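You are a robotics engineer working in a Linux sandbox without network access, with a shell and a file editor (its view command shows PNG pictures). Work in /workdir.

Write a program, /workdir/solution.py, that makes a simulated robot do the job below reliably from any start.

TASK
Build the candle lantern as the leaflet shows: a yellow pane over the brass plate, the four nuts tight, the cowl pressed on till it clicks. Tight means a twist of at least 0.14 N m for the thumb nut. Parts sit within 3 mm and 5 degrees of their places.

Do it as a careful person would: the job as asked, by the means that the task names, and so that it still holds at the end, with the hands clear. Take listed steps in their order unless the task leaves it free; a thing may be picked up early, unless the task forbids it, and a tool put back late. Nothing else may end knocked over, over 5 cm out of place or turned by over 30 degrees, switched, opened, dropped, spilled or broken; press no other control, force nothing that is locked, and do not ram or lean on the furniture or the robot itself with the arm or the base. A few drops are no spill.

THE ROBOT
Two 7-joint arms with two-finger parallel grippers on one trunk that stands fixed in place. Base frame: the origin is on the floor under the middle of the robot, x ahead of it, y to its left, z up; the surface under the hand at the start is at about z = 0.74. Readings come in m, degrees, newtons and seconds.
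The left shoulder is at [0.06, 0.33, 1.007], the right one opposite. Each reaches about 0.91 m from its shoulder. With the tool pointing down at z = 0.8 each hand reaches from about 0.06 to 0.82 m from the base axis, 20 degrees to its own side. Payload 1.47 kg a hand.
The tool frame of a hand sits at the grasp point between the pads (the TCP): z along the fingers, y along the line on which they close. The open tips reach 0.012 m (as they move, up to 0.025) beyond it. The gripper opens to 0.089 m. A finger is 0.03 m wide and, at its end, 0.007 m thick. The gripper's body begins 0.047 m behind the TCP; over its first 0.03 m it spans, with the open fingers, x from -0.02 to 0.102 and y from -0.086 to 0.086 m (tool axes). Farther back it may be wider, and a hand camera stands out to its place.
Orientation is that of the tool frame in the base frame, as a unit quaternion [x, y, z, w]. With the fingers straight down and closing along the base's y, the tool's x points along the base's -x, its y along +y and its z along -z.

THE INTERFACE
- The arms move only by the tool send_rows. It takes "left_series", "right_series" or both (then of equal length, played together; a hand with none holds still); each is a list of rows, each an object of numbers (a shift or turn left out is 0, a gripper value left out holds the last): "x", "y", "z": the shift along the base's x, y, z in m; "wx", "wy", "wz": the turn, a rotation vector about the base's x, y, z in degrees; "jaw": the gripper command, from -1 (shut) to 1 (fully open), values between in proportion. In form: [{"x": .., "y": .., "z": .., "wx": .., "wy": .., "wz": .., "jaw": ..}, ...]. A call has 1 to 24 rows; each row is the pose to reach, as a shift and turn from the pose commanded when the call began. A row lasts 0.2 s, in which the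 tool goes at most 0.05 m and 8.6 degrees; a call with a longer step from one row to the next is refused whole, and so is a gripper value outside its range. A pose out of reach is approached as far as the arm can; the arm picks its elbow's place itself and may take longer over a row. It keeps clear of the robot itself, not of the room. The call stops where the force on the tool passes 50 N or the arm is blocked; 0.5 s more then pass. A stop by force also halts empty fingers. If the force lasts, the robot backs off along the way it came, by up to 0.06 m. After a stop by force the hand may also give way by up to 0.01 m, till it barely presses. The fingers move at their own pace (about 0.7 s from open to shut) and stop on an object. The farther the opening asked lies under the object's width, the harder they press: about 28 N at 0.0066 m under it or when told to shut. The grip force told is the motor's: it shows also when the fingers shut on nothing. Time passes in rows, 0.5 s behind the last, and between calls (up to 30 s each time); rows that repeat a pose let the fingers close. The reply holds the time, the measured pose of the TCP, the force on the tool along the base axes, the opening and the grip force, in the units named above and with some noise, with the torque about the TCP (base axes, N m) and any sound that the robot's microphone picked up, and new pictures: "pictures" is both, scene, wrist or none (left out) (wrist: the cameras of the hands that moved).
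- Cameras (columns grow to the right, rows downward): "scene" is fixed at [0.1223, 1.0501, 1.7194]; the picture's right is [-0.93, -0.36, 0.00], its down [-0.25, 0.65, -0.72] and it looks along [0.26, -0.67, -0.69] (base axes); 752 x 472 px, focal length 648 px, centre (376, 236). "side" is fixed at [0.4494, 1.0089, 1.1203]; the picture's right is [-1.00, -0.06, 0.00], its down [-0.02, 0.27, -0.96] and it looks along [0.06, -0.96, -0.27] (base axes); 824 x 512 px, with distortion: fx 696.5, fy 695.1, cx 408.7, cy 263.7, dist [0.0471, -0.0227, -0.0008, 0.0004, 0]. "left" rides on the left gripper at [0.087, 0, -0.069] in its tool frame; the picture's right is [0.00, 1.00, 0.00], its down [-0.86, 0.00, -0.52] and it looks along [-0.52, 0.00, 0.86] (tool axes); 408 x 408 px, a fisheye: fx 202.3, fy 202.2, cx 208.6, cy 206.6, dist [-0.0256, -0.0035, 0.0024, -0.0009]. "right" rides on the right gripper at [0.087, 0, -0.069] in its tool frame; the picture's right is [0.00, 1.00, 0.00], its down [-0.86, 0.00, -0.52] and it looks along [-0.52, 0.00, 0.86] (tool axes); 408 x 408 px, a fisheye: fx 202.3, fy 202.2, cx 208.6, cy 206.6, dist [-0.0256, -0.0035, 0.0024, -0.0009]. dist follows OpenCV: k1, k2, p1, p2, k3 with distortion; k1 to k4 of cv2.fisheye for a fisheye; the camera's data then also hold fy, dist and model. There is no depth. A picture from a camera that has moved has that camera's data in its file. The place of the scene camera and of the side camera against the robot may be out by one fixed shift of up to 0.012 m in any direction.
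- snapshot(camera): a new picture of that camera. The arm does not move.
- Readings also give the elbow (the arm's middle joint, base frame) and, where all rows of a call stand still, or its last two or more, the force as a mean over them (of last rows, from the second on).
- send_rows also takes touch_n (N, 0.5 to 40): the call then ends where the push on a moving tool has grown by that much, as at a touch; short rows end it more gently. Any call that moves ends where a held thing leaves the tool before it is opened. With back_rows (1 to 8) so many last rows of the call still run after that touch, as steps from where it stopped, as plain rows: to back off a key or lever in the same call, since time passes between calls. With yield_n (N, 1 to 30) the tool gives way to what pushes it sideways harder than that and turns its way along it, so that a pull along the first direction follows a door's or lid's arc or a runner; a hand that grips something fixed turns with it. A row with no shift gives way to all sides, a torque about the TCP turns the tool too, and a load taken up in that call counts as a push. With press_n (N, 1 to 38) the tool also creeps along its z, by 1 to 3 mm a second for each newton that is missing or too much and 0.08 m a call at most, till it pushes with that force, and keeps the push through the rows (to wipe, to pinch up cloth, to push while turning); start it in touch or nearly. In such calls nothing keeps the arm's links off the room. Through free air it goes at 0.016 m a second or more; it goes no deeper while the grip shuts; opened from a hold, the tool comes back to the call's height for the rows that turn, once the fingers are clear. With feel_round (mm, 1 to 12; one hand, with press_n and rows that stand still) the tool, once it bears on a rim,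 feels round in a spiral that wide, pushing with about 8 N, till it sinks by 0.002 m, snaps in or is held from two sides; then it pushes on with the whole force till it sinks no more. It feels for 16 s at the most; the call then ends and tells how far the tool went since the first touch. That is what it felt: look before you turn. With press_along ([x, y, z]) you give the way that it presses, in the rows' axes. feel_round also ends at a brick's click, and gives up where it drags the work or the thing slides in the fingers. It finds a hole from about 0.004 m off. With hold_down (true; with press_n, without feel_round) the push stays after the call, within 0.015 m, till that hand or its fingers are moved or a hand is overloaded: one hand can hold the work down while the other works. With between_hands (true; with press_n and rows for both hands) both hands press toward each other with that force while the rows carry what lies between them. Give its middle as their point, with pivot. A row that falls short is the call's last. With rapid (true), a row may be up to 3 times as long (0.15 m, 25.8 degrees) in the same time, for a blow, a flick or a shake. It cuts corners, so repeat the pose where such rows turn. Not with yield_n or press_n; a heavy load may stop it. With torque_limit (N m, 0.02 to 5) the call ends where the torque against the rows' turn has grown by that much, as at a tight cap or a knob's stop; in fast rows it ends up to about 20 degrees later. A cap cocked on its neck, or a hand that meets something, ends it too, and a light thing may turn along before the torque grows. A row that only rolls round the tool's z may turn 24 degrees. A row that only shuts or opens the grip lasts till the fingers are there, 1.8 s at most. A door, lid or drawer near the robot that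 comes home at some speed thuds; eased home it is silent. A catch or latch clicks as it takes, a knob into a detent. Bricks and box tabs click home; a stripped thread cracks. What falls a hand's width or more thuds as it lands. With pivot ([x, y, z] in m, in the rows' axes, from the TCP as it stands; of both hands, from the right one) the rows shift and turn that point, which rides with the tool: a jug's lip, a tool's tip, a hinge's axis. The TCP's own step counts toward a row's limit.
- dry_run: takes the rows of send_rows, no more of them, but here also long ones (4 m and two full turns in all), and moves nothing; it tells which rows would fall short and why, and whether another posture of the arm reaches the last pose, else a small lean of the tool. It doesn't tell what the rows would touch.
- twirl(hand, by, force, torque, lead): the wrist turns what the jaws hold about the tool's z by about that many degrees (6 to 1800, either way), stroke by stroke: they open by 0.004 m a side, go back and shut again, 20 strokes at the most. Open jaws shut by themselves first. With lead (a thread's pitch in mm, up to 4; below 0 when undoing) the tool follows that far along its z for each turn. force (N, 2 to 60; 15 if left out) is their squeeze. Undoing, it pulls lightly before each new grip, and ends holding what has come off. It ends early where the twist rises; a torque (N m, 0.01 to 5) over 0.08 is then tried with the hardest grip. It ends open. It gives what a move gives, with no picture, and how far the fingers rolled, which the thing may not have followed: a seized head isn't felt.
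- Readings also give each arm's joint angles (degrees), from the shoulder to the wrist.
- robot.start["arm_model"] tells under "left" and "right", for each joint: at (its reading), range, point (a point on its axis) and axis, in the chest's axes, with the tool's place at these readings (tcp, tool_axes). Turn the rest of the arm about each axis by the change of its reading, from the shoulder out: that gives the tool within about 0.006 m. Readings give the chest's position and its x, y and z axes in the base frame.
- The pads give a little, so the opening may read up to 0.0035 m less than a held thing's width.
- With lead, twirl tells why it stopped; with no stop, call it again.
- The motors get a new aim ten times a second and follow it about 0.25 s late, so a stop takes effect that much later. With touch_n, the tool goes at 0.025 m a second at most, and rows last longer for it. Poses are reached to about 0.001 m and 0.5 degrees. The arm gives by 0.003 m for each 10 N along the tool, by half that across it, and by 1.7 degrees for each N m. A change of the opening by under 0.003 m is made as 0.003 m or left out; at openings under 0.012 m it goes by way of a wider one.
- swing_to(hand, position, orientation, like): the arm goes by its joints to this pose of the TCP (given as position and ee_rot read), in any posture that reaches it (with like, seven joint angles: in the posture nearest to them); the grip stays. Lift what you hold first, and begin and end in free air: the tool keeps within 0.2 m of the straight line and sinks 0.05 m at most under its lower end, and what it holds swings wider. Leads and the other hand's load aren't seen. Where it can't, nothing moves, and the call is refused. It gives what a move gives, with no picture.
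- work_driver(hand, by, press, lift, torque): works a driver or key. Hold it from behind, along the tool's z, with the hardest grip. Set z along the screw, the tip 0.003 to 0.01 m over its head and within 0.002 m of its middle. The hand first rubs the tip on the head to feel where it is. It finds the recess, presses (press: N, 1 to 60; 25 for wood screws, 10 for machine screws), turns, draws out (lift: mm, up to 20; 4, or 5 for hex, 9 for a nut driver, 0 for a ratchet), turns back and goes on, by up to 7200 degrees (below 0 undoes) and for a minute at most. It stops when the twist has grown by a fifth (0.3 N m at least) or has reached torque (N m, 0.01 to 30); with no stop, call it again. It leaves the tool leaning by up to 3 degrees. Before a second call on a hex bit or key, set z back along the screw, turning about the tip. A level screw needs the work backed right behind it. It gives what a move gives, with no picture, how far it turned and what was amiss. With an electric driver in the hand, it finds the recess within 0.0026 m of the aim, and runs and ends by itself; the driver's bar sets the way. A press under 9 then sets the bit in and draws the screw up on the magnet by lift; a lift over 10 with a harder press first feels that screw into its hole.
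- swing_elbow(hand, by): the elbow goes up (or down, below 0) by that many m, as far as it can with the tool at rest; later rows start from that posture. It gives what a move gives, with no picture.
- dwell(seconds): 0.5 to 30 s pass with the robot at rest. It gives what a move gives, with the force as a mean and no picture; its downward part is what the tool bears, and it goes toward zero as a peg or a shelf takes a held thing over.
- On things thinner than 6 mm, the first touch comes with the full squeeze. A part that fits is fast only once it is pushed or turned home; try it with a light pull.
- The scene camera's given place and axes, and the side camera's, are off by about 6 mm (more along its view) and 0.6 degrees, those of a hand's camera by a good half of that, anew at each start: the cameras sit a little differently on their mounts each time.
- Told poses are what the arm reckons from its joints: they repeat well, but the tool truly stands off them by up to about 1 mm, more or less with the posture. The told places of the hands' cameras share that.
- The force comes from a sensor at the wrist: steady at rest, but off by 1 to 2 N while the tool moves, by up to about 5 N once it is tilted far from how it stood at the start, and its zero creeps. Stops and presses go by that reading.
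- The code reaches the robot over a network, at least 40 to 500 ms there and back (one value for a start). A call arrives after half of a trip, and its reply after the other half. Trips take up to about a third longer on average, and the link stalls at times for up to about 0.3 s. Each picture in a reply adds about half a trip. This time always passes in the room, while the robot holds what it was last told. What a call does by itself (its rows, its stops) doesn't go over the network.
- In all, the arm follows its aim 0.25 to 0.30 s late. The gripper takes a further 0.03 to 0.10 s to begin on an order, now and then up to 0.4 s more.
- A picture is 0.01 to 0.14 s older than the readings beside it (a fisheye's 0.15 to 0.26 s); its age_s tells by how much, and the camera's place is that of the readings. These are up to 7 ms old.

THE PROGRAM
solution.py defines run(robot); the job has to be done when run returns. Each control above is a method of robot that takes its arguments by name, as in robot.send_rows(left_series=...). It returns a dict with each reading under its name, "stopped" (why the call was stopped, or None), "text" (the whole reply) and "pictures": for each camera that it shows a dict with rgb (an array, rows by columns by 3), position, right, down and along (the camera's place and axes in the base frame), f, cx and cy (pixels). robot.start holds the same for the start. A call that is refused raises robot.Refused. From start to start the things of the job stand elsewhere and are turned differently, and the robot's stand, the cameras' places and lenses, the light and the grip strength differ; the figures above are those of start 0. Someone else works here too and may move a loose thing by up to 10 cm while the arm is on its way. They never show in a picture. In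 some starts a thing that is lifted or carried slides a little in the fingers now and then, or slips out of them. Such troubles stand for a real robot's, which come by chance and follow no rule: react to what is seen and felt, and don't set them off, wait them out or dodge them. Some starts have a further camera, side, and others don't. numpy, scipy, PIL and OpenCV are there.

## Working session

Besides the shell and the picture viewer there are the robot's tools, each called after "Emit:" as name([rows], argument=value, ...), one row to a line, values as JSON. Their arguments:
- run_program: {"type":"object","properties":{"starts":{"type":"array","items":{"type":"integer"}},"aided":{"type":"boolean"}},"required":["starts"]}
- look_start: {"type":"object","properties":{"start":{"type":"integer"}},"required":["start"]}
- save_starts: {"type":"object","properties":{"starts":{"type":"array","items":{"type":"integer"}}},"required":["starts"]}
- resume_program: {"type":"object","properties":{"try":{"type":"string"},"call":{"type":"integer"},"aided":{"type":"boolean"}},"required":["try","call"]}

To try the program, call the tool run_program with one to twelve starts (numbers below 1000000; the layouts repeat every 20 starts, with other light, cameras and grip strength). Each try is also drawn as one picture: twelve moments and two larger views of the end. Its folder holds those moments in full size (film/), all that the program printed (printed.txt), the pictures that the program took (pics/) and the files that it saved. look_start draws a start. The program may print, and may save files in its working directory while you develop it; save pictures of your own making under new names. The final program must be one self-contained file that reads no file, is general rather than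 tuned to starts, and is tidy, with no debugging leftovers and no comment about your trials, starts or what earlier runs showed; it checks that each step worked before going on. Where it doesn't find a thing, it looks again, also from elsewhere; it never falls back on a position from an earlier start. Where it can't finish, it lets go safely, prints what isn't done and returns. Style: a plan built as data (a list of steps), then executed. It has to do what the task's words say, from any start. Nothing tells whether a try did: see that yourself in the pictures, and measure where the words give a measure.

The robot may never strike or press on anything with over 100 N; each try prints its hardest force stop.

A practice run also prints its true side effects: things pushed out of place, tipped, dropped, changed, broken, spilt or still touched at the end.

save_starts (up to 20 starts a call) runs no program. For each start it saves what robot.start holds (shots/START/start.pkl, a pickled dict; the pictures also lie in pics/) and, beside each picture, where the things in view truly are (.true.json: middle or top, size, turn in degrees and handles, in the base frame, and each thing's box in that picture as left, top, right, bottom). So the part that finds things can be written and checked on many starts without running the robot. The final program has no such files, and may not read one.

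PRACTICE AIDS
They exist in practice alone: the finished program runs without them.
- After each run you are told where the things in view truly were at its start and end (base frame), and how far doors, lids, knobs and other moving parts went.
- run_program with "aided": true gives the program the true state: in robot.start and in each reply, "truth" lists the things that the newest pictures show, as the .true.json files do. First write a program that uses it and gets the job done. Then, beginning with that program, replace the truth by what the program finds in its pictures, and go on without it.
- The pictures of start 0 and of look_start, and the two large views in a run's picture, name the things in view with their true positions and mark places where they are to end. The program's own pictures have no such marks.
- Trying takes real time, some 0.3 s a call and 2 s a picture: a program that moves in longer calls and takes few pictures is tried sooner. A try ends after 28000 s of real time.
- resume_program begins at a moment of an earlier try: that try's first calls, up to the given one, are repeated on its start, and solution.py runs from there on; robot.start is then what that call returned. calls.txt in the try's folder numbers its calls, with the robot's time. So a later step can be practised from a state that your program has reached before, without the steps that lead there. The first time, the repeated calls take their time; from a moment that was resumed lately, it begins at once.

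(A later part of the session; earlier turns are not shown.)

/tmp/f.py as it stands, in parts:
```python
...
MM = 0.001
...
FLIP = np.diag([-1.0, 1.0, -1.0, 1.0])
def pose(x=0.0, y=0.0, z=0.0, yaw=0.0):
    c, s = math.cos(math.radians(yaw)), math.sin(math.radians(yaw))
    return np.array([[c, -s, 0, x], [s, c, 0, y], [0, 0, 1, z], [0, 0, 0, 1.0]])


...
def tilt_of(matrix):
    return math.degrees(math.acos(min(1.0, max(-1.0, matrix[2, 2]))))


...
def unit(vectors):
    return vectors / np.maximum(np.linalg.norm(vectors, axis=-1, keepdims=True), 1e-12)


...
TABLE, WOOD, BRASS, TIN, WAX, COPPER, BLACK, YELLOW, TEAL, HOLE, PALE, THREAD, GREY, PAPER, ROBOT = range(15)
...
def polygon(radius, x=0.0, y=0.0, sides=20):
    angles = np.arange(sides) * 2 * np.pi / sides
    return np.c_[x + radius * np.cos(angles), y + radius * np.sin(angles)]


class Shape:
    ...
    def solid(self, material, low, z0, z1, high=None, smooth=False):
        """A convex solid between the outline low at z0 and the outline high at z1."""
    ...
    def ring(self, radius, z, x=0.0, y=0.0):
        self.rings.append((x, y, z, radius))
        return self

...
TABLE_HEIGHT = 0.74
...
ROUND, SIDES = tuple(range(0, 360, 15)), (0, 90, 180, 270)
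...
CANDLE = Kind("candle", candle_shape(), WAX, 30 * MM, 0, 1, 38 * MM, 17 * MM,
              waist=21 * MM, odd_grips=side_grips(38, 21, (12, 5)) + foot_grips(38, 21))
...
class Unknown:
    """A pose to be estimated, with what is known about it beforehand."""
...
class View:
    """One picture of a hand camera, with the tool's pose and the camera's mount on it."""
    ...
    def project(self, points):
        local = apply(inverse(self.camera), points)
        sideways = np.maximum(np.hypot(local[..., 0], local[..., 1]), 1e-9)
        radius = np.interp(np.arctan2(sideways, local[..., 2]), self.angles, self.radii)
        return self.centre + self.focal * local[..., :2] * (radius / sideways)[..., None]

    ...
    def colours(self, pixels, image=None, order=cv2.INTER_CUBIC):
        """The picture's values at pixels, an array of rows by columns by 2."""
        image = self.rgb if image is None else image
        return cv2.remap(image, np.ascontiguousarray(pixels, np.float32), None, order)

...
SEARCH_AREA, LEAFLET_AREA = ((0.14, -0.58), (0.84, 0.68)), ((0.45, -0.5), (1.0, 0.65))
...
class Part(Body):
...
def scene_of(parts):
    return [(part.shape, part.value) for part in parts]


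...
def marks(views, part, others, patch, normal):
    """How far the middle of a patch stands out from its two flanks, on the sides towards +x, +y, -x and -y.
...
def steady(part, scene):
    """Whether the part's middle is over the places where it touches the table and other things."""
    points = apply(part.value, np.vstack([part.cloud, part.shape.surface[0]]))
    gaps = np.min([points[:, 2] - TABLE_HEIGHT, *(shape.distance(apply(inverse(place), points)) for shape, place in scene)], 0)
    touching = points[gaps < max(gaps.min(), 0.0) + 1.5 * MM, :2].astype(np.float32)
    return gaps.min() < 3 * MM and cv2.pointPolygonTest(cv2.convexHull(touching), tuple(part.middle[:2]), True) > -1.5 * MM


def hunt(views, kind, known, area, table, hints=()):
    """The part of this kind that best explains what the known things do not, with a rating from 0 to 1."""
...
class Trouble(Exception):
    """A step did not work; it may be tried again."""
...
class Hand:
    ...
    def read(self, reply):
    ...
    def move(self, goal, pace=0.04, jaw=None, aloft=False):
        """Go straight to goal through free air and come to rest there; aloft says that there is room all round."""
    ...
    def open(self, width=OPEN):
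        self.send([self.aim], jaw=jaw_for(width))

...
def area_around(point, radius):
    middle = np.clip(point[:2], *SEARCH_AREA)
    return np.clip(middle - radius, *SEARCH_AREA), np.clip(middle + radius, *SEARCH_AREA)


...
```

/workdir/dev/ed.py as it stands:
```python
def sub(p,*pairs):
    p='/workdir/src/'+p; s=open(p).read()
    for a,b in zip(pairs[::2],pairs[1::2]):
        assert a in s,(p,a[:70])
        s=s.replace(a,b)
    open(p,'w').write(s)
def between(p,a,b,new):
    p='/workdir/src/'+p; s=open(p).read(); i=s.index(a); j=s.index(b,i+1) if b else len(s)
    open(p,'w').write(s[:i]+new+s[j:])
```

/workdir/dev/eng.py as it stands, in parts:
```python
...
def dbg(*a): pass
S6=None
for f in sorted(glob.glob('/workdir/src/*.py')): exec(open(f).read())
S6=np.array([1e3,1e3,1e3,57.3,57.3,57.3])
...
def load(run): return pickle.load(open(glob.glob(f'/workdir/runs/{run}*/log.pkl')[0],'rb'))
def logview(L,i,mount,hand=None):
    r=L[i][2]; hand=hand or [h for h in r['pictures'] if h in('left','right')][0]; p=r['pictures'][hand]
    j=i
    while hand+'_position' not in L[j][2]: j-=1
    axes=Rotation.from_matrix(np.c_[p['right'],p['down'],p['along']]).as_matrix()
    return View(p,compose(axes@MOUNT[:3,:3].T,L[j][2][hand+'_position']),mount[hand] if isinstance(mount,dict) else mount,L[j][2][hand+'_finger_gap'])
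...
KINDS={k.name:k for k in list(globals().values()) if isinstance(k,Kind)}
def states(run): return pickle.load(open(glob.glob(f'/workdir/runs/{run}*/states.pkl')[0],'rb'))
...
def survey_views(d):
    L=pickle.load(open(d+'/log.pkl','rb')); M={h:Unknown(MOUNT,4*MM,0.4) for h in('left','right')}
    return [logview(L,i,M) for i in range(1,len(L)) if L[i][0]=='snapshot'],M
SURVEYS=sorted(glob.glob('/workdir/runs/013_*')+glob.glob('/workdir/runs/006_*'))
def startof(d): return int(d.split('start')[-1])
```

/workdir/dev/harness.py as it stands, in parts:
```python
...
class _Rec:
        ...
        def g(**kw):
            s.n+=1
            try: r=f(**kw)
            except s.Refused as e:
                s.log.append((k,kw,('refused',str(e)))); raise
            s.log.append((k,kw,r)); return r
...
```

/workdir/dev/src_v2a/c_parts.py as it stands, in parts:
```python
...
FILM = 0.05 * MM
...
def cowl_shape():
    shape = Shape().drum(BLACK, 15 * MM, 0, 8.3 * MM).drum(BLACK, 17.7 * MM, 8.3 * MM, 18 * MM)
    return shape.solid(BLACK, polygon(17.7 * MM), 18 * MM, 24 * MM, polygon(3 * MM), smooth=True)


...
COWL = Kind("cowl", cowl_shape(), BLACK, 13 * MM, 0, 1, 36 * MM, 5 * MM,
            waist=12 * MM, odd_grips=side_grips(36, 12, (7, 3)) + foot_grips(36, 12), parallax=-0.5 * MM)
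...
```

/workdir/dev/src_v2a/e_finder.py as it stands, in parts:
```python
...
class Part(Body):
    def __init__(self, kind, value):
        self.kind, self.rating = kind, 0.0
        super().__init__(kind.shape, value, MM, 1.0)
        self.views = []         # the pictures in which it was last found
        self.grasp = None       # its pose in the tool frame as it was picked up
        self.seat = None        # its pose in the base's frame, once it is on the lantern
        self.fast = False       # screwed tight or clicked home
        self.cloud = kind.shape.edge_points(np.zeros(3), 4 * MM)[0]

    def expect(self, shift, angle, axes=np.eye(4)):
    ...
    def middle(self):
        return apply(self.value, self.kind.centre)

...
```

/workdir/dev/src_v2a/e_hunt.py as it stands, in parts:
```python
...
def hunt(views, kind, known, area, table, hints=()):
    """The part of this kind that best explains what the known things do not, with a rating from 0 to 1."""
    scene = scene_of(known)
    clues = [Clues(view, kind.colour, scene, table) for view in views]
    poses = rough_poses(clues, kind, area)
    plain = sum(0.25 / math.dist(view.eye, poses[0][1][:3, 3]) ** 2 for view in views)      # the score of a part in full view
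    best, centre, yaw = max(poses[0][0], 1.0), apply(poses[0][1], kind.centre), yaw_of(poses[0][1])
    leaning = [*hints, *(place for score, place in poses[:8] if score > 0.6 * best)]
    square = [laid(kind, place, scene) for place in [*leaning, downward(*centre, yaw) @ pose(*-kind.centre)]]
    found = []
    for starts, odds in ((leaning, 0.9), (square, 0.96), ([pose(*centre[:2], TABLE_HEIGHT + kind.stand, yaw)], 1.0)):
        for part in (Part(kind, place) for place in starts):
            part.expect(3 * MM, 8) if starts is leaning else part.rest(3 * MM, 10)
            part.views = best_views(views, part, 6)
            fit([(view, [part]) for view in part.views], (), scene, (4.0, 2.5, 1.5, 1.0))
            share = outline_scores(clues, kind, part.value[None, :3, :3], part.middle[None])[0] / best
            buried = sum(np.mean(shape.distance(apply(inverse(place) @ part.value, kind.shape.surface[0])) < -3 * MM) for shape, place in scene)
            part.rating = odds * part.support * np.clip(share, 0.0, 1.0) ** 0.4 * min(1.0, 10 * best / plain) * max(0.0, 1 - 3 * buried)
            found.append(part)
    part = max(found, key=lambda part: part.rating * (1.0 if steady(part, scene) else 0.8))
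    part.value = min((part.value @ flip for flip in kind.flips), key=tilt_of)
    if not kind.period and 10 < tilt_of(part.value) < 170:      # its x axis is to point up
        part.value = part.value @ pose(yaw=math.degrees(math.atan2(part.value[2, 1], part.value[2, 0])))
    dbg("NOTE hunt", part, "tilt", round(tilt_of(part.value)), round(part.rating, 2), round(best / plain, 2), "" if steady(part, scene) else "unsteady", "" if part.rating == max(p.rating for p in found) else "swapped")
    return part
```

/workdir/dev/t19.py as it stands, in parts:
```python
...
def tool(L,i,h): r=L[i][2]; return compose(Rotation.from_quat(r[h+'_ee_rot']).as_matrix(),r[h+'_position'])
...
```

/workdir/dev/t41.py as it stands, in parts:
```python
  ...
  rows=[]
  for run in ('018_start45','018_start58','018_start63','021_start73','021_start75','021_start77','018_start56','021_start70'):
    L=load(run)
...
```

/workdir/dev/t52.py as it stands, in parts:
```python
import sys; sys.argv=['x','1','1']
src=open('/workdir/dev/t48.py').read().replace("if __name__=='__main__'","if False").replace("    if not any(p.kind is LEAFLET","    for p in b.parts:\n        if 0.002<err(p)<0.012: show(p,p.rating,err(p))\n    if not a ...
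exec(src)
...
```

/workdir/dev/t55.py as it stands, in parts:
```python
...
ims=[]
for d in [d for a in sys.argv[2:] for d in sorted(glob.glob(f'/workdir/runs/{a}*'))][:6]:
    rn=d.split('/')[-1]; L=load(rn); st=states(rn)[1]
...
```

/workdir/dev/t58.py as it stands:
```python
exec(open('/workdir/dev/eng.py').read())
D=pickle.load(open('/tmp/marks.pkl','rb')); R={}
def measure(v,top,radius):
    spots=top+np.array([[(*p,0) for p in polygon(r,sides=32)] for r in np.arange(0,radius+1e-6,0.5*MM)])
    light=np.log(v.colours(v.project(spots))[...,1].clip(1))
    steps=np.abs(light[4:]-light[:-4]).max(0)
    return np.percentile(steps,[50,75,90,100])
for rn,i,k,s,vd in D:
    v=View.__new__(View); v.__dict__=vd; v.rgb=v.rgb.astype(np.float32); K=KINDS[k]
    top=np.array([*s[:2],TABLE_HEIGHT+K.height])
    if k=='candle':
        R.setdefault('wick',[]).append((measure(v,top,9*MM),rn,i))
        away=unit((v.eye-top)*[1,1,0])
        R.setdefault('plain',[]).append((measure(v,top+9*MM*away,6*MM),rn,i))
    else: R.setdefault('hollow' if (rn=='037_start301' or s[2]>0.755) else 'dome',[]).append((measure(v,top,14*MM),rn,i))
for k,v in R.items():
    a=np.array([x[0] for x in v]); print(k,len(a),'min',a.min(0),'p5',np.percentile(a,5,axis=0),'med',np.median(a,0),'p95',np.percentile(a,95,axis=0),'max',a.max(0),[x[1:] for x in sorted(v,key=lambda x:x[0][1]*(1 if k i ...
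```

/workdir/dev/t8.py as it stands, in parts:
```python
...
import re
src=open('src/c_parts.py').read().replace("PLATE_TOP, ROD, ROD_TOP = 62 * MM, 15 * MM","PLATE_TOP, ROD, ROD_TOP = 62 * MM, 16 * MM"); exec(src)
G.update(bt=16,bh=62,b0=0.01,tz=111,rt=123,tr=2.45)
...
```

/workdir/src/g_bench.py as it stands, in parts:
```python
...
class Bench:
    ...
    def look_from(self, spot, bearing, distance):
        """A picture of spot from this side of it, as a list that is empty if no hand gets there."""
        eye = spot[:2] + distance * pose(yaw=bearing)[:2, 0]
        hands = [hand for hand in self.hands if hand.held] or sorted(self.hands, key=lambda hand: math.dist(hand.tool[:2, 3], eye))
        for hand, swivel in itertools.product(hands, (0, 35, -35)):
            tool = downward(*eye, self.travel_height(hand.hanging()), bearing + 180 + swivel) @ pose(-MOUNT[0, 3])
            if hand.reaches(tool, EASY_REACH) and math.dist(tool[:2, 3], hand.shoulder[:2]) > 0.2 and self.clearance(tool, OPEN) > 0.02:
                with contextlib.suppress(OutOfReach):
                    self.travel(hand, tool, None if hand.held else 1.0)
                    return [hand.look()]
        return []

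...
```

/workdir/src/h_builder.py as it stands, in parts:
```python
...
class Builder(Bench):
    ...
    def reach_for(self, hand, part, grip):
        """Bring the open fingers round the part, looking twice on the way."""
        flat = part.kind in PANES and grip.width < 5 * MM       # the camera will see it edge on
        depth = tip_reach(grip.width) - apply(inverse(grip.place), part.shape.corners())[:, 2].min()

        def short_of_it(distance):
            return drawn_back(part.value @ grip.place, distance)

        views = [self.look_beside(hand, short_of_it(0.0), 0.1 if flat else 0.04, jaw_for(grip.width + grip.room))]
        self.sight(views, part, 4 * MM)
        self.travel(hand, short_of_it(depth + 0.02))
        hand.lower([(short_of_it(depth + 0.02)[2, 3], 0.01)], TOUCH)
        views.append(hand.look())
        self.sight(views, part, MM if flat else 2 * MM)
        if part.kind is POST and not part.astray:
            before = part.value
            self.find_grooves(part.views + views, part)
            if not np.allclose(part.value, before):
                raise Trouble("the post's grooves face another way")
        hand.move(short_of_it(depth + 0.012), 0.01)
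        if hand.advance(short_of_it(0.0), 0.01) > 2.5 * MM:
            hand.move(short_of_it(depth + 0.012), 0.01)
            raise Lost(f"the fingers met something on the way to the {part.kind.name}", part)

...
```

```bash
cd /workdir && sed -i 's/light=np.log(v.colours(v.project(spots))\[...,1\].clip(1))/light=np.log(v.colours(v.project(spots)).clip(0)+20)/; s/steps=np.abs(light\[4:\]-light\[:-4\]).max(0)/steps=np.linalg.norm(light[4:]-light[:-4],axis=2).max(0)/' dev/t58.py && python dev/t58.py; sed 's/light=np.log(v.colours(v.project(spots)).clip(0)+20)/light=np.log(v.colours(v.project(spots)).clip(0)+20); light=light-light.mean(2,keepdims=True)/' dev/t58.py > /tmp/t58b.py; python /tmp/t58b.py | head -2; grep -E "cowl|TROUBLE" runs/023_start87/dbg.txt | sed -n '1,200p' | grep -E "^1[0-2][0-9][0-9]:" | grep -E "TROUBLE|hunt|DROP" | cut -c1-130 | head
```

```text
wick 102 min [0.06 0.08 0.11 0.15] p5 [0.08 0.12 0.17 0.32] med [0.15 0.2  0.3  0.7 ] p95 [0.37 0.44 0.57 1.35] max [0.56 0.6  0.73 1.72] [('021_start70', 53), ('028_start164', 84), ('036_start274', 417)]
plain 102 min [0.03 0.04 0.05 0.05] p5 [0.03 0.05 0.05 0.06] med [0.07 0.08 0.09 0.11] p95 [0.12 0.15 0.18 0.24] max [0.15 0.17 0.23 0.29] [('028_start153', 59), ('027_start148', 72), ('037_start305', 91)]
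dome 118 min [0.1  0.14 0.19 0.24] p5 [0.14 0.18 0.25 0.29] med [0.25 0.85 0.98 1.09] p95 [0.36 1.14 1.35 1.49] max [0.93 1.31 1.86 2.  ] [('023_start87', 1240), ('025_start112', 824), ('021_start72', 33)]
hollow 13 min [0.79 1.07 1.22 1.4 ] p5 [0.83 1.08 1.26 1.42] med [1.14 1.74 1.99 2.18] p95 [1.81 2.06 2.21 2.4 ] max [1.81 2.06 2.3  2.43] [('037_start301', 1706), ('037_start301', 1360), ('037_start301', 1223)]
wick 102 min [0.03 0.04 0.06 0.09] p5 [0.05 0.06 0.08 0.15] med [0.09 0.11 0.16 0.23] p95 [0.23 0.25 0.27 0.37] max [0.29 0.31 0.35 0.49] [('024_start106', 94), ('025_start58', 62), ('021_start70', 53)]
plain 102 min [0.02 0.02 0.02 0.02] p5 [0.02 0.02 0.02 0.03] med [0.03 0.03 0.04 0.05] p95 [0.06 0.07 0.08 0.09] max [0.07 0.08 0.09 0.11] [('028_start153', 59), ('036_start274', 315), ('037_start305', 91)]
1039: DROP made cowl [0.54 0.08 0.96]
1039: TROUBLE Lost made drop of cowl
1051: NOTE hunt [cowl [521.78  10.72 739.78] yaw 74.90 n [ 0. -0.] sup 0.93/140] tilt 0 0.88 7 0.8195
1061: NOTE hunt [cowl [521.95  10.81 739.52] yaw 113.63 n [0. 0.] sup 0.92/297] tilt 0 0.87 17 0.8295
1220: TROUBLE Trouble the cowl does not go in
1245: DROP cowl 0 [ 0.53 -0.03  0.94]
1245: TROUBLE Lost the cowl slipped out of the fingers
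1254: NOTE hunt [cowl [566.86 -57.05 753.04] yaw -7.43 n [-53.31   6.96] sup 0.97/209] tilt 70 0.85 8.1 0.8152
1264: NOTE hunt [cowl [567.15 -57.12 753.27] yaw -7.66 n [-53.41   7.18] sup 0.97/274] tilt 70 0.85 17.4 0.8415
```

```bash
cd /workdir && cat > dev/t58.py <<'E'
exec(open('/workdir/dev/eng.py').read())
D=pickle.load(open('/tmp/marks.pkl','rb')); R={}
def measure(v,top,radius):
    spots=top+np.array([[(*p,0) for p in polygon(r,sides=32)] for r in np.arange(0,radius+1e-6,0.5*MM)])
    light=np.log(v.colours(v.project(spots)).clip(0)+10)
    pale=light[...,1]-light[...,0]; g=light[...,1]
    off=np.linalg.norm(light-np.median(light,(0,1)),axis=2)
    return np.array([pale.max()-np.median(pale),np.percentile(pale,97)-np.median(pale),off.max(),np.median(np.abs(g[4:]-g[:-4]).max(0))])
for rn,i,k,s,vd in D:
    v=View.__new__(View); v.__dict__=vd; v.rgb=v.rgb.astype(np.float32); K=KINDS[k]
    top=np.array([*s[:2],TABLE_HEIGHT+K.height])
    if k=='candle':
        R.setdefault('wick',[]).append((measure(v,top,7*MM),rn,i))
        away=unit((v.eye-top)*[1,1,0])
        R.setdefault('plain',[]).append((measure(v,top+9.5*MM*away,7*MM),rn,i))
    else: R.setdefault('hollow' if (rn=='037_start301' or s[2]>0.755 or rn=='023_start87' and 1060<i<1245) else 'dome',[]).append((measure(v,top,14*MM),rn,i))
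for k,v in R.items():
    a=np.array([x[0] for x in v]); c=0 if k in('wick','plain') else 3
    print(k,len(a),'min',a.min(0),'p5',np.percentile(a,5,axis=0),'med',np.median(a,0),'p95',np.percentile(a,95,axis=0),'max',a.max(0),[(*x[1:],round(x[0][c],2)) for x in sorted(v,key=lambda x:x[0][c]*(1 if k in('wick','hollow') else -1))[:4]])
E
python dev/t58.py
```

```text
wick 102 min [0.05 0.04 0.16 0.03] p5 [0.36 0.12 0.45 0.05] med [0.52 0.36 0.9  0.1 ] p95 [0.75 0.62 1.49 0.28] max [1.07 0.7  1.83 0.43] [('036_start274', 417, np.float32(0.05)), ('036_start274', 375, np.float32(0.08)), ('024_start106', 94, np.float32(0.3)), ('037_start310', 86, np.float32(0.3))]
plain 102 min [0.03 0.02 0.09 0.03] p5 [0.04 0.03 0.14 0.03] med [0.07 0.05 0.23 0.06] p95 [0.11 0.07 0.46 0.1 ] max [0.24 0.16 0.55 0.12] [('036_start274', 375, np.float32(0.24)), ('025_start115', 57, np.float32(0.12)), ('027_start148', 72, np.float32(0.12)), ('025_start112', 62, np.float32(0.11))]
dome 115 min [0.03 0.02 0.76 0.07] p5 [0.03 0.02 0.88 0.1 ] med [0.05 0.03 1.4  0.16] p95 [0.11 0.06 1.88 0.23] max [0.14 0.08 1.93 0.28] [('029_start167', 968, np.float32(0.28)), ('024_start103', 767, np.float32(0.25)), ('028_start158', 784, np.float32(0.24)), ('025_start58', 791, np.float32(0.24))]
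hollow 16 min [0.08 0.03 1.31 0.55] p5 [0.1  0.04 1.4  0.58] med [0.14 0.05 2.05 0.7 ] p95 [0.2  0.07 2.63 1.38] max [0.22 0.08 2.73 1.4 ] [('023_start87', 1069, np.float32(0.55)), ('037_start301', 1360, np.float32(0.59)), ('037_start301', 1540, np.float32(0.64)), ('023_start87', 1094, np.float32(0.64))]
```

```bash
cd /workdir && cat > dev/t56.py <<'E'
exec(open('/workdir/dev/eng.py').read().replace("exec(open(f).read())","exec(open(f).read().replace('            found.append(part)\\n    part = max','            found.append(part); part.share=share\\n    global FOUND; FOUND=found\\n    part = max'))"))
CASES=[('037_start301',22,(832,),(0.83,-0.02),'up'),('037_start301',22,(843,845),(0.83,-0.01),'up'),('037_start301',22,(868,873,877,879,883,885,887),(0.6,-0.08),'180'),
 ('023_start87',22,range(1040,1062),(0.522,0.011),'180?'),('023_start87',22,range(1246,1265),(0.567,-0.057),'70'),('021_start77',1,range(123,144),(0.572,0.122),'160'),('021_start77',1,range(335,355),(0.47,0.157),'180'),('021_start77',1,range(577,601),(0.46,-0.221),'up')]
for rn,key,idx,spot,tr in CASES:
    L=load(rn); S=states(rn); st=S.get(key) or S[min(S)]
    M={h:Unknown(m[0],4*MM,0.4) for h,m in zip(('left','right'),st['hands'])}
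    known=[Part(KINDS[n],v) for n,v,s in st['parts'] if n!='cowl']
    views=[logview(L,i,M) for i in idx if L[i][0]=='snapshot']
    p=hunt(views,COWL,known,area_around(np.array(spot),0.1),st.get('table',SEARCH_AREA))
    print(rn,tr,len(views),'->',round(tilt_of(p.value)),*[f"t{tilt_of(q.value):.0f} s{q.support:.2f} r{q.rating:.2f}{'' if steady(q,scene_of(known)) else 'u'}|" for q in sorted(FOUND,key=lambda q:-q.rating)[:4]+FOUND[-1:]])
E
python dev/t56.py; python - <<'E'
exec(open('dev/ed.py').read())
sub('c_parts.py','''    return shape.solid(BLACK, polygon(17.7 * MM), 18 * MM''','''    shape.solid(HOLE, polygon(12.3 * MM, sides=32), -FILM, 8 * MM).ring(12.3 * MM, 0)
    return shape.solid(BLACK, polygon(17.7 * MM), 18 * MM''')
E
echo; python dev/t56.py
```

```text
037_start301 up 1 -> 119 t119 s1.00 r0.90| t118 s0.98 r0.88| t0 s1.00 r0.85| t134 s0.96 r0.85| t0 s1.00 r0.85|
037_start301 up 2 -> 129 t129 s0.97 r0.86| t129 s0.96 r0.86| t128 s0.93 r0.82| t0 s1.00 r0.82| t0 s1.00 r0.82|
037_start301 180 7 -> 0 t0 s0.90 r0.84| t180 s0.91 r0.83| t180 s0.91 r0.83| t180 s0.90 r0.82| t0 s0.90 r0.84|
023_start87 180? 8 -> 0 t0 s0.94 r0.88| t180 s0.94 r0.86| t180 s0.93 r0.85| t180 s0.93 r0.85| t0 s0.94 r0.88|
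023_start87 70 8 -> 70 t70 s0.95 r0.84| t90 s0.57 r0.54| t110 s0.58 r0.51| t110 s0.58 r0.51| t0 s0.50 r0.42|
021_start77 160 8 -> 109 t109 s0.51 r0.46| t110 s0.51 r0.46| t110 s0.48 r0.42| t54 s0.51 r0.40| t0 s0.61 r0.00|
021_start77 180 8 -> 180 t180 s0.98 r0.92| t180 s0.97 r0.92| t180 s0.97 r0.92| t180 s0.97 r0.91| t0 s0.95 r0.89|
021_start77 up 8 -> 0 t0 s0.95 r0.88| t180 s0.88 r0.80| t180 s0.87 r0.79| t180 s0.86 r0.79| t0 s0.95 r0.88|

037_start301 up 1 -> 0 t0 s1.00 r0.85| t125 s0.80 r0.71| t119 s0.78 r0.69| t125 s0.76 r0.67| t0 s1.00 r0.85|
037_start301 up 2 -> 0 t0 s1.00 r0.81| t144 s0.76 r0.65u| t134 s0.74 r0.64| t134 s0.74 r0.63| t0 s1.00 r0.81|
037_start301 180 7 -> 0 t0 s0.90 r0.83| t180 s0.93 r0.83| t180 s0.91 r0.82| t180 s0.90 r0.81| t0 s0.90 r0.83|
023_start87 180? 8 -> 180 t180 s0.98 r0.89| t180 s0.97 r0.89| t180 s0.97 r0.89| t180 s0.97 r0.89| t0 s0.93 r0.88|
023_start87 70 8 -> 70 t70 s0.98 r0.85| t90 s0.54 r0.50| t90 s0.52 r0.49| t126 s0.56 r0.49| t0 s0.50 r0.42|
021_start77 160 8 -> 59 t59 s0.50 r0.41| t123 s0.46 r0.41| t54 s0.51 r0.40| t123 s0.44 r0.39| t0 s0.61 r0.00|
021_start77 180 8 -> 180 t180 s1.00 r0.94| t180 s1.00 r0.93| t180 s0.99 r0.93| t180 s1.00 r0.93| t0 s0.96 r0.90|
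021_start77 up 8 -> 0 t0 s0.95 r0.90| t180 s0.68 r0.63| t180 s0.68 r0.62| t180 s0.68 r0.62| t0 s0.95 r0.90|
```

```bash
cd /workdir && grep -n "^FLIP" src/*.py && python - <<'E'
exec(open('dev/ed.py').read())
sub('e_finder.py','''        self.fast = False       # screwed tight or clicked home
''','''        self.fast = False       # screwed tight or clicked home
        self.hunted = False     # found again after it was lost, so it may be either way up
''')
sub('e_hunt.py','''    part.value = min((part.value @ flip for flip in kind.flips), key=tilt_of)
''','''    part.value, part.hunted = min((part.value @ flip for flip in kind.flips), key=tilt_of), True
''')
s=open('/workdir/src/e_hunt.py').read()
s+='''

def wrong_way_up(view, part):
    """Whether a close picture from above belies which end of a candle or a cowl is up, by the wick or by the hollow."""
    top = np.r_[part.middle[:2], part.top]
    if part.kind not in (CANDLE, COWL) or abs(part.value[2, 2]) < 0.98 or unit(view.eye - top)[2] < 0.7:
        return False
    radii = np.arange(15 if part.kind is CANDLE else 29) * 0.5 * MM
    spokes = top + np.array([np.outer(radii, pose(yaw=heading)[:3, 0]) for heading in ROUND])
    red, green, _ = np.moveaxis(np.log(view.colours(view.project(spokes)).clip(0) + 10), -1, 0)
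    if part.kind is CANDLE:
        upright = (green - red).max() - np.median(green - red) > 0.2
    else:
        upright = np.median(np.abs(green[:, 4:] - green[:, :-4]).max(1)) < 0.4
    return upright != (part.value[2, 2] > 0)
'''
open('/workdir/src/e_hunt.py','w').write(s)
sub('h_builder.py','''        hand.move(short_of_it(depth + 0.012), 0.01)
        if hand.advance''','''        if part.hunted and wrong_way_up(views[-1], part):
            part.value = part.value @ pose(z=part.kind.height) @ FLIP
            raise Trouble(f"the {part.kind.name} is the other way up")
        hand.move(short_of_it(depth + 0.012), 0.01)
        if hand.advance''')
sub('g_bench.py','''        eye = spot[:2] + distance * pose(yaw=bearing)[:2, 0]
        hands = [hand for hand in self.hands if hand.held] or sorted(self.hands, key=lambda hand: math.dist(hand.tool[:2, 3], eye))
        for hand, swivel in itertools.product(hands, (0, 35, -35)):
''','''        eyes = [spot[:2] + (distance + more) * pose(yaw=bearing)[:2, 0] for more in (0.0, 0.05, 0.1)]
        hands = [hand for hand in self.hands if hand.held] or sorted(self.hands, key=lambda hand: math.dist(hand.tool[:2, 3], eyes[0]))
        for eye, hand, swivel in itertools.product(eyes, hands, (0, 35, -35)):
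''')
E
cat > dev/t59.py <<'E'
exec(open('/workdir/dev/eng.py').read())
D=pickle.load(open('/tmp/marks.pkl','rb')); n=0; ob=[]
for rn,i,k,s,vd in D:
    v=View.__new__(View); v.__dict__=vd; v.rgb=v.rgb.astype(np.float32); K=KINDS[k]
    p=Part(K,pose(*s)@(FLIP if s[2]>0.755 else np.eye(4))); ob.append(unit(v.eye-np.r_[p.middle[:2],p.top])[2])
    if wrong_way_up(v,p): print(rn[4:],i,k,round(s[2],3),end=' | ')
print(np.percentile(ob,[0,5,50,100]))
E
python dev/t59.py
cat > dev/t60.py <<'E'
"""replay the close hunts of the logs: margins between hypotheses"""
exec(open('/workdir/dev/eng.py').read().replace("exec(open(f).read())","exec(open(f).read().replace('            found.append(part)\\n    part = max','            found.append(part); part.share=share\\n    global FOUND; FOUND=found\\n    part = max'))"))
import re, multiprocessing as mp
def one(d):
    rn=d.split('/')[-1]; out=[]
    hs=[(int(m.group(1)),m.group(2),np.array([float(x) for x in m.group(3).split()])/1000,m.group(4)) for l in open(d+'/dbg.txt') for m in [re.match(r'(\d+): NOTE hunt \[([a-z ]+) \[([-\d. ]+)\].* tilt (\d+)',l)] if m and m.group(2) in sys.argv[1].split(',')]
    if not hs: return out
    L=load(rn); S=states(rn)
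    for a,b in zip(hs,hs[1:]):
        if a[1]==b[1] and 0<b[0]-a[0]<18 and math.dist(a[2],b[2])<0.05:
            st=max((s for s in S.values() if s['call']<=a[0]),key=lambda s:s['call'])
            M={h:Unknown(m[0],4*MM,0.4) for h,m in zip(('left','right'),st['hands'])}
            known=[Part(KINDS[n],v) for n,v,s in st['parts'] if n!=a[1] or s is not None]
            idx=[i for i in range(a[0]-16,b[0]+1) if L[i][0]=='snapshot'][-8:]
            p=hunt([logview(L,i,M) for i in idx],KINDS[a[1]],known,area_around(b[2],0.1),st.get('table',SEARCH_AREA))
            rate=lambda q:q.rating*(1 if steady(q,scene_of(known)) else 0.8)
            other=max((q for q in FOUND if q.value[:3,2]@p.value[:3,2]<0.7),key=rate,default=p)
            out.append(f"{rn[:3]}_{startof(d)}:{b[0]} {a[1]} was {b[3]} now {tilt_of(p.value):.0f} {rate(p):.2f} / {tilt_of(other.value):.0f} {rate(other):.2f}")
    return out
if __name__=='__main__':
    with mp.Pool(2) as p:
        for o in p.map(one,[d for a in sys.argv[2:] for d in sorted(glob.glob(f'/workdir/runs/{a}*'))]):
            for l in o: print(l)
E
timeout 500 python dev/t60.py dish,nut,hood 023 024 025 026 027 028 029 037 | sort -k2,2 -s | paste - - | column -t -s$'\t'
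```

```text
src/a_geometry.py:24:FLIP = np.diag([-1.0, 1.0, -1.0, 1.0])
start87 1094 cowl 0.74 | start87 1240 cowl 0.74 | start274 375 candle 0.813 | start274 417 candle 0.739 | start301 897 cowl 0.74 | start301 1046 cowl 0.74 | start301 1223 cowl 0.74 | start301 1360 cowl 0.74 | start301 1540 cowl 0.739 | start301 1706 cowl 0.74 | start301 1876 cowl 0.74 | [0.64 0.78 0.8  0.98]bash: column: command not found
```

```bash
cd /workdir && timeout 560 python dev/t60.py dish,nut,hood 023 024 025 026 027 028 029 037 > /tmp/t60.txt; sort -k2,2 -s /tmp/t60.txt | paste - - 
```

```text
023_84:94 dish was 0 now 0 0.68 / 180 0.61	023_85:67 dish was 160 now 162 0.80 / 18 0.53
023_85:82 dish was 164 now 162 0.39 / 24 0.32	023_85:93 dish was 163 now 164 0.79 / 19 0.51
023_85:105 dish was 164 now 164 0.80 / 18 0.52	023_85:115 dish was 164 now 164 0.81 / 17 0.52
023_85:146 dish was 164 now 167 0.75 / 17 0.52	023_85:159 dish was 164 now 164 0.80 / 14 0.54
023_85:169 dish was 164 now 163 0.80 / 22 0.54	023_85:184 dish was 164 now 164 0.79 / 22 0.55
023_85:194 dish was 162 now 163 0.79 / 17 0.48	023_86:76 dish was 0 now 0 0.67 / 180 0.65
024_110:86 dish was 0 now 0 0.66 / 180 0.64	028_152:57 dish was 0 now 0 0.68 / 180 0.65
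037_305:60 dish was 0 now 0 0.72 / 180 0.66	023_84:1150 hood was 0 now 0 0.86 / 180 0.07
023_86:990 hood was 0 now 0 0.94 / 125 0.17	024_106:1023 hood was 0 now 0 0.89 / 127 0.23
025_112:795 hood was 0 now 0 0.91 / 180 0.06	025_61:784 hood was 119 now 119 0.60 / 0 0.11
025_64:847 hood was 0 now 0 0.89 / 180 0.08	026_117:807 hood was 0 now 0 0.91 / 124 0.22
026_121:870 hood was 0 now 0 0.96 / 132 0.18	028_151:725 hood was 0 now 0 0.84 / 180 0.08
028_153:715 hood was 0 now 0 0.94 / 180 0.04	028_161:766 hood was 0 now 0 0.87 / 180 0.10
029_161:786 hood was 0 now 0 0.87 / 130 0.25	037_304:905 hood was 0 now 0 0.72 / 122 0.25
037_305:789 hood was 0 now 0 0.85 / 127 0.20	023_82:863 nut was 0 now 0 0.72 / 180 0.52
023_84:695 nut was 180 now 180 0.83 / 0 0.70	023_87:584 nut was 0 now 130 0.61 / 0 0.56
023_87:718 nut was 0 now 0 0.79 / 136 0.68	024_100:663 nut was 0 now 0 0.76 / 136 0.60
024_101:806 nut was 180 now 180 0.88 / 0 0.70	024_103:355 nut was 0 now 0 0.79 / 139 0.63
024_106:626 nut was 0 now 0 0.81 / 135 0.66	024_106:760 nut was 0 now 0 0.86 / 142 0.71
024_107:655 nut was 0 now 0 0.82 / 140 0.72	024_111:446 nut was 0 now 0 0.80 / 180 0.60
025_62:487 nut was 0 now 0 0.72 / 180 0.51	025_62:621 nut was 180 now 180 0.86 / 0 0.68
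025_62:666 nut was 0 now 0 0.83 / 133 0.60	025_64:610 nut was 0 now 0 0.82 / 133 0.59
026_117:395 nut was 0 now 0 0.76 / 180 0.56	026_119:738 nut was 90 now 90 0.40 / 72 0.36
026_119:752 nut was 90 now 90 0.41 / 90 0.34	026_119:762 nut was 90 now 90 0.60 / 90 0.43
026_119:796 nut was 90 now 89 0.50 / 90 0.37	026_119:834 nut was 90 now 79 0.39 / 99 0.33
026_119:863 nut was 88 now 90 0.46 / 104 0.38	026_119:877 nut was 90 now 90 0.40 / 74 0.35
026_119:887 nut was 90 now 90 0.47 / 74 0.39	026_119:1014 nut was 0 now 0 0.79 / 135 0.61
026_119:1049 nut was 0 now 0 0.73 / 180 0.55	026_120:531 nut was 0 now 0 0.69 / 135 0.55
026_120:566 nut was 0 now 0 0.75 / 180 0.63	026_122:345 nut was 0 now 0 0.81 / 136 0.62
027_145:733 nut was 0 now 0 0.77 / 180 0.53	027_147:678 nut was 0 now 0 0.77 / 133 0.53
027_149:640 nut was 149 now 0 0.78 / 152 0.60	027_149:674 nut was 0 now 0 0.76 / 137 0.69
028_155:632 nut was 0 now 0 0.77 / 141 0.69	028_155:660 nut was 0 now 0 0.82 / 139 0.73
028_155:689 nut was 0 now 0 0.79 / 140 0.68	028_158:439 nut was 0 now 0 0.82 / 136 0.74
028_159:495 nut was 0 now 0 0.78 / 132 0.56	028_159:529 nut was 48 now 0 0.84 / 134 0.72
029_167:447 nut was 90 now 0 0.80 / 134 0.47	029_167:501 nut was 180 now 180 0.83 / 0 0.67
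029_167:530 nut was 180 now 0 0.76 / 139 0.42	029_167:563 nut was 180 now 180 0.81 / 0 0.67
029_167:820 nut was 0 now 0 0.81 / 137 0.72	029_168:646 nut was 0 now 0 0.74 / 180 0.49
037_301:702 nut was 0 now 0 0.76 / 180 0.53	037_304:607 nut was 0 now 0 0.74 / 134 0.60
037_308:376 nut was 0 now 0 0.82 / 136 0.65	
```

```bash
cd /workdir; ls; ls dev | head -100; wc -l src/*.py; cat dev/final.py; cat dev/mk.py
```

```text
dev
pics
runs
shots
solution.py
src
src_018
start0
a.png
a0.png
a1.png
b.png
c.png
colours.pkl
crop.py
dim.py
drop.py
ed.py
ends.py
eng.py
explib.py
expo.py
expo2.py
final.py
final_v1.py
found_1.pkl
found_10.pkl
found_14.pkl
found_17.pkl
found_20.pkl
found_22.pkl
found_24.pkl
found_25.pkl
found_26.pkl
found_27.pkl
found_29.pkl
found_3.pkl
found_31.pkl
found_32.pkl
found_33.pkl
found_8.pkl
harness.py
hops.py
jt.py
lay.py
lay2.py
leaf.png
lg.sh
mk.py
mont.py
nt.sh
nuts.py
ortho.py
osheet.py
parts0.py
run0.py
run1.py
run2.py
run3.py
sc0.png
sc1.png
sc2.png
sc3.png
sc4.png
show.py
src_017
src_v1
src_v2a
sum.py
t1.py
t10.py
t11.py
t12.py
t13.py
t14.py
t15.py
t16.py
t17.py
t18.py
t19.py
t2.py
t20.py
t21.py
t22.py
t23.py
t24.py
t25.py
t26.py
t27.py
t28.py
t3.py
t30.py
t31.py
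t32.py
t33.py
t34.py
t35.py
t36.py
t37.py
t38.py
t39.py
t4.py
t40.py
t41.py
t42.py
t43.py
t44.py
t45.py
   112 src/a_geometry.py
   137 src/b_shapes.py
   228 src/c_parts.py
   269 src/d_vision.py
   211 src/e_finder.py
   126 src/e_hunt.py
   214 src/f_hand.py
   273 src/g_bench.py
   633 src/h_builder.py
    55 src/i_plan.py
  2258 total
"""build the final solution.py (no dev lines) and lint it"""
import glob,re,ast,sys,collections
s=''.join(open(f).read() for f in sorted(glob.glob('/workdir/src/*.py')))
s=''.join(l for l in s.splitlines(True) if not l.lstrip().startswith('dbg(') and not l.rstrip().endswith('# dev'))
s=re.sub(r'\n{4,}','\n\n\n',s)
s=re.sub(r'\n+(# -{20,}\n# [^\n]*\n# -{20,}\n)\n+(def |class |@)',r'\n\n\n\1\n\n\2',s)
s=re.sub(r'\n+(# -{20,}\n# [^\n]*\n# -{20,}\n)',r'\n\n\n\1',s)
out=sys.argv[1] if len(sys.argv)>1 else '/workdir/solution.py'
open(out,'w').write(s); T=ast.parse(s)
uses=collections.Counter()
for n in ast.walk(T):
    if isinstance(n,ast.Name) and isinstance(n.ctx,ast.Load): uses[n.id]+=1
    if isinstance(n,ast.Attribute) and isinstance(n.ctx,ast.Load): uses[n.attr]+=1
import builtins
defined=set(dir(builtins))
for n in ast.walk(T):
    if isinstance(n,(ast.FunctionDef,ast.ClassDef)):
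        defined.add(n.name)
        if not uses[n.name] and not n.name.startswith('__') and n.name!='run': print('unused def',n.name)
    if isinstance(n,ast.Name) and isinstance(n.ctx,ast.Store): defined.add(n.id)
    if isinstance(n,ast.arg): defined.add(n.arg)
    if isinstance(n,ast.alias):
        defined.add(n.asname or n.name)
        if not uses[n.asname or n.name]: print('unused import',n.name)
    if isinstance(n,ast.ExceptHandler) and n.name: defined.add(n.name)
    if isinstance(n,ast.Attribute) and isinstance(n.ctx,ast.Store) and not uses[n.attr]: print('unused attr',n.attr,n.lineno)
    if isinstance(n,ast.FunctionDef):
        loads={m.id for m in ast.walk(n) if isinstance(m,ast.Name) and isinstance(m.ctx,ast.Load)}
        for m in ast.walk(n):
            name=m.id if isinstance(m,ast.Name) and isinstance(m.ctx,ast.Store) else m.arg if isinstance(m,ast.arg) else None
            if name and name not in loads and name not in('_','self'): print('unused local',n.name,name,m.lineno)
for n in T.body:
    for m in ast.walk(n) if isinstance(n,ast.Assign) else ():
        if isinstance(m,ast.Name) and isinstance(m.ctx,ast.Store) and not uses[m.id]: print('unused global',m.id)
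for n in ast.walk(T):
    if isinstance(n,ast.Name) and n.id not in defined: print('UNDEFINED',n.id,n.lineno)
L=s.splitlines(); print(len(L),'lines',len(s),'bytes; longest',max(map(len,L)),'over140',sum(len(l)>140 for l in L),'over120',sum(len(l)>120 for l in L))
"""mk.py body [run key]: build solution.py from src + dev/body, optionally resuming from a kept state"""
import sys,glob,pickle,base64
s=''.join(open(f).read() for f in sorted(glob.glob('/workdir/src/*.py')))
if sys.argv[1]!='-': s+=open(f'/workdir/dev/{sys.argv[1]}.py').read()
s+=open('/workdir/dev/harness.py').read()
if len(sys.argv)>2:
    d=glob.glob(f'/workdir/runs/{sys.argv[2]}*/')[0]; st=pickle.load(open(d+'states.pkl','rb'))[int(sys.argv[3])]; st['step']=int(sys.argv[3])
    s+=f"\nimport base64\nSTATE=_pk.loads(base64.b64decode({base64.b64encode(pickle.dumps(st))!r}))\n"; print('resume',d,'call',st['call'])
open('/workdir/solution.py','w').write(s); compile(s,'s','exec')
```

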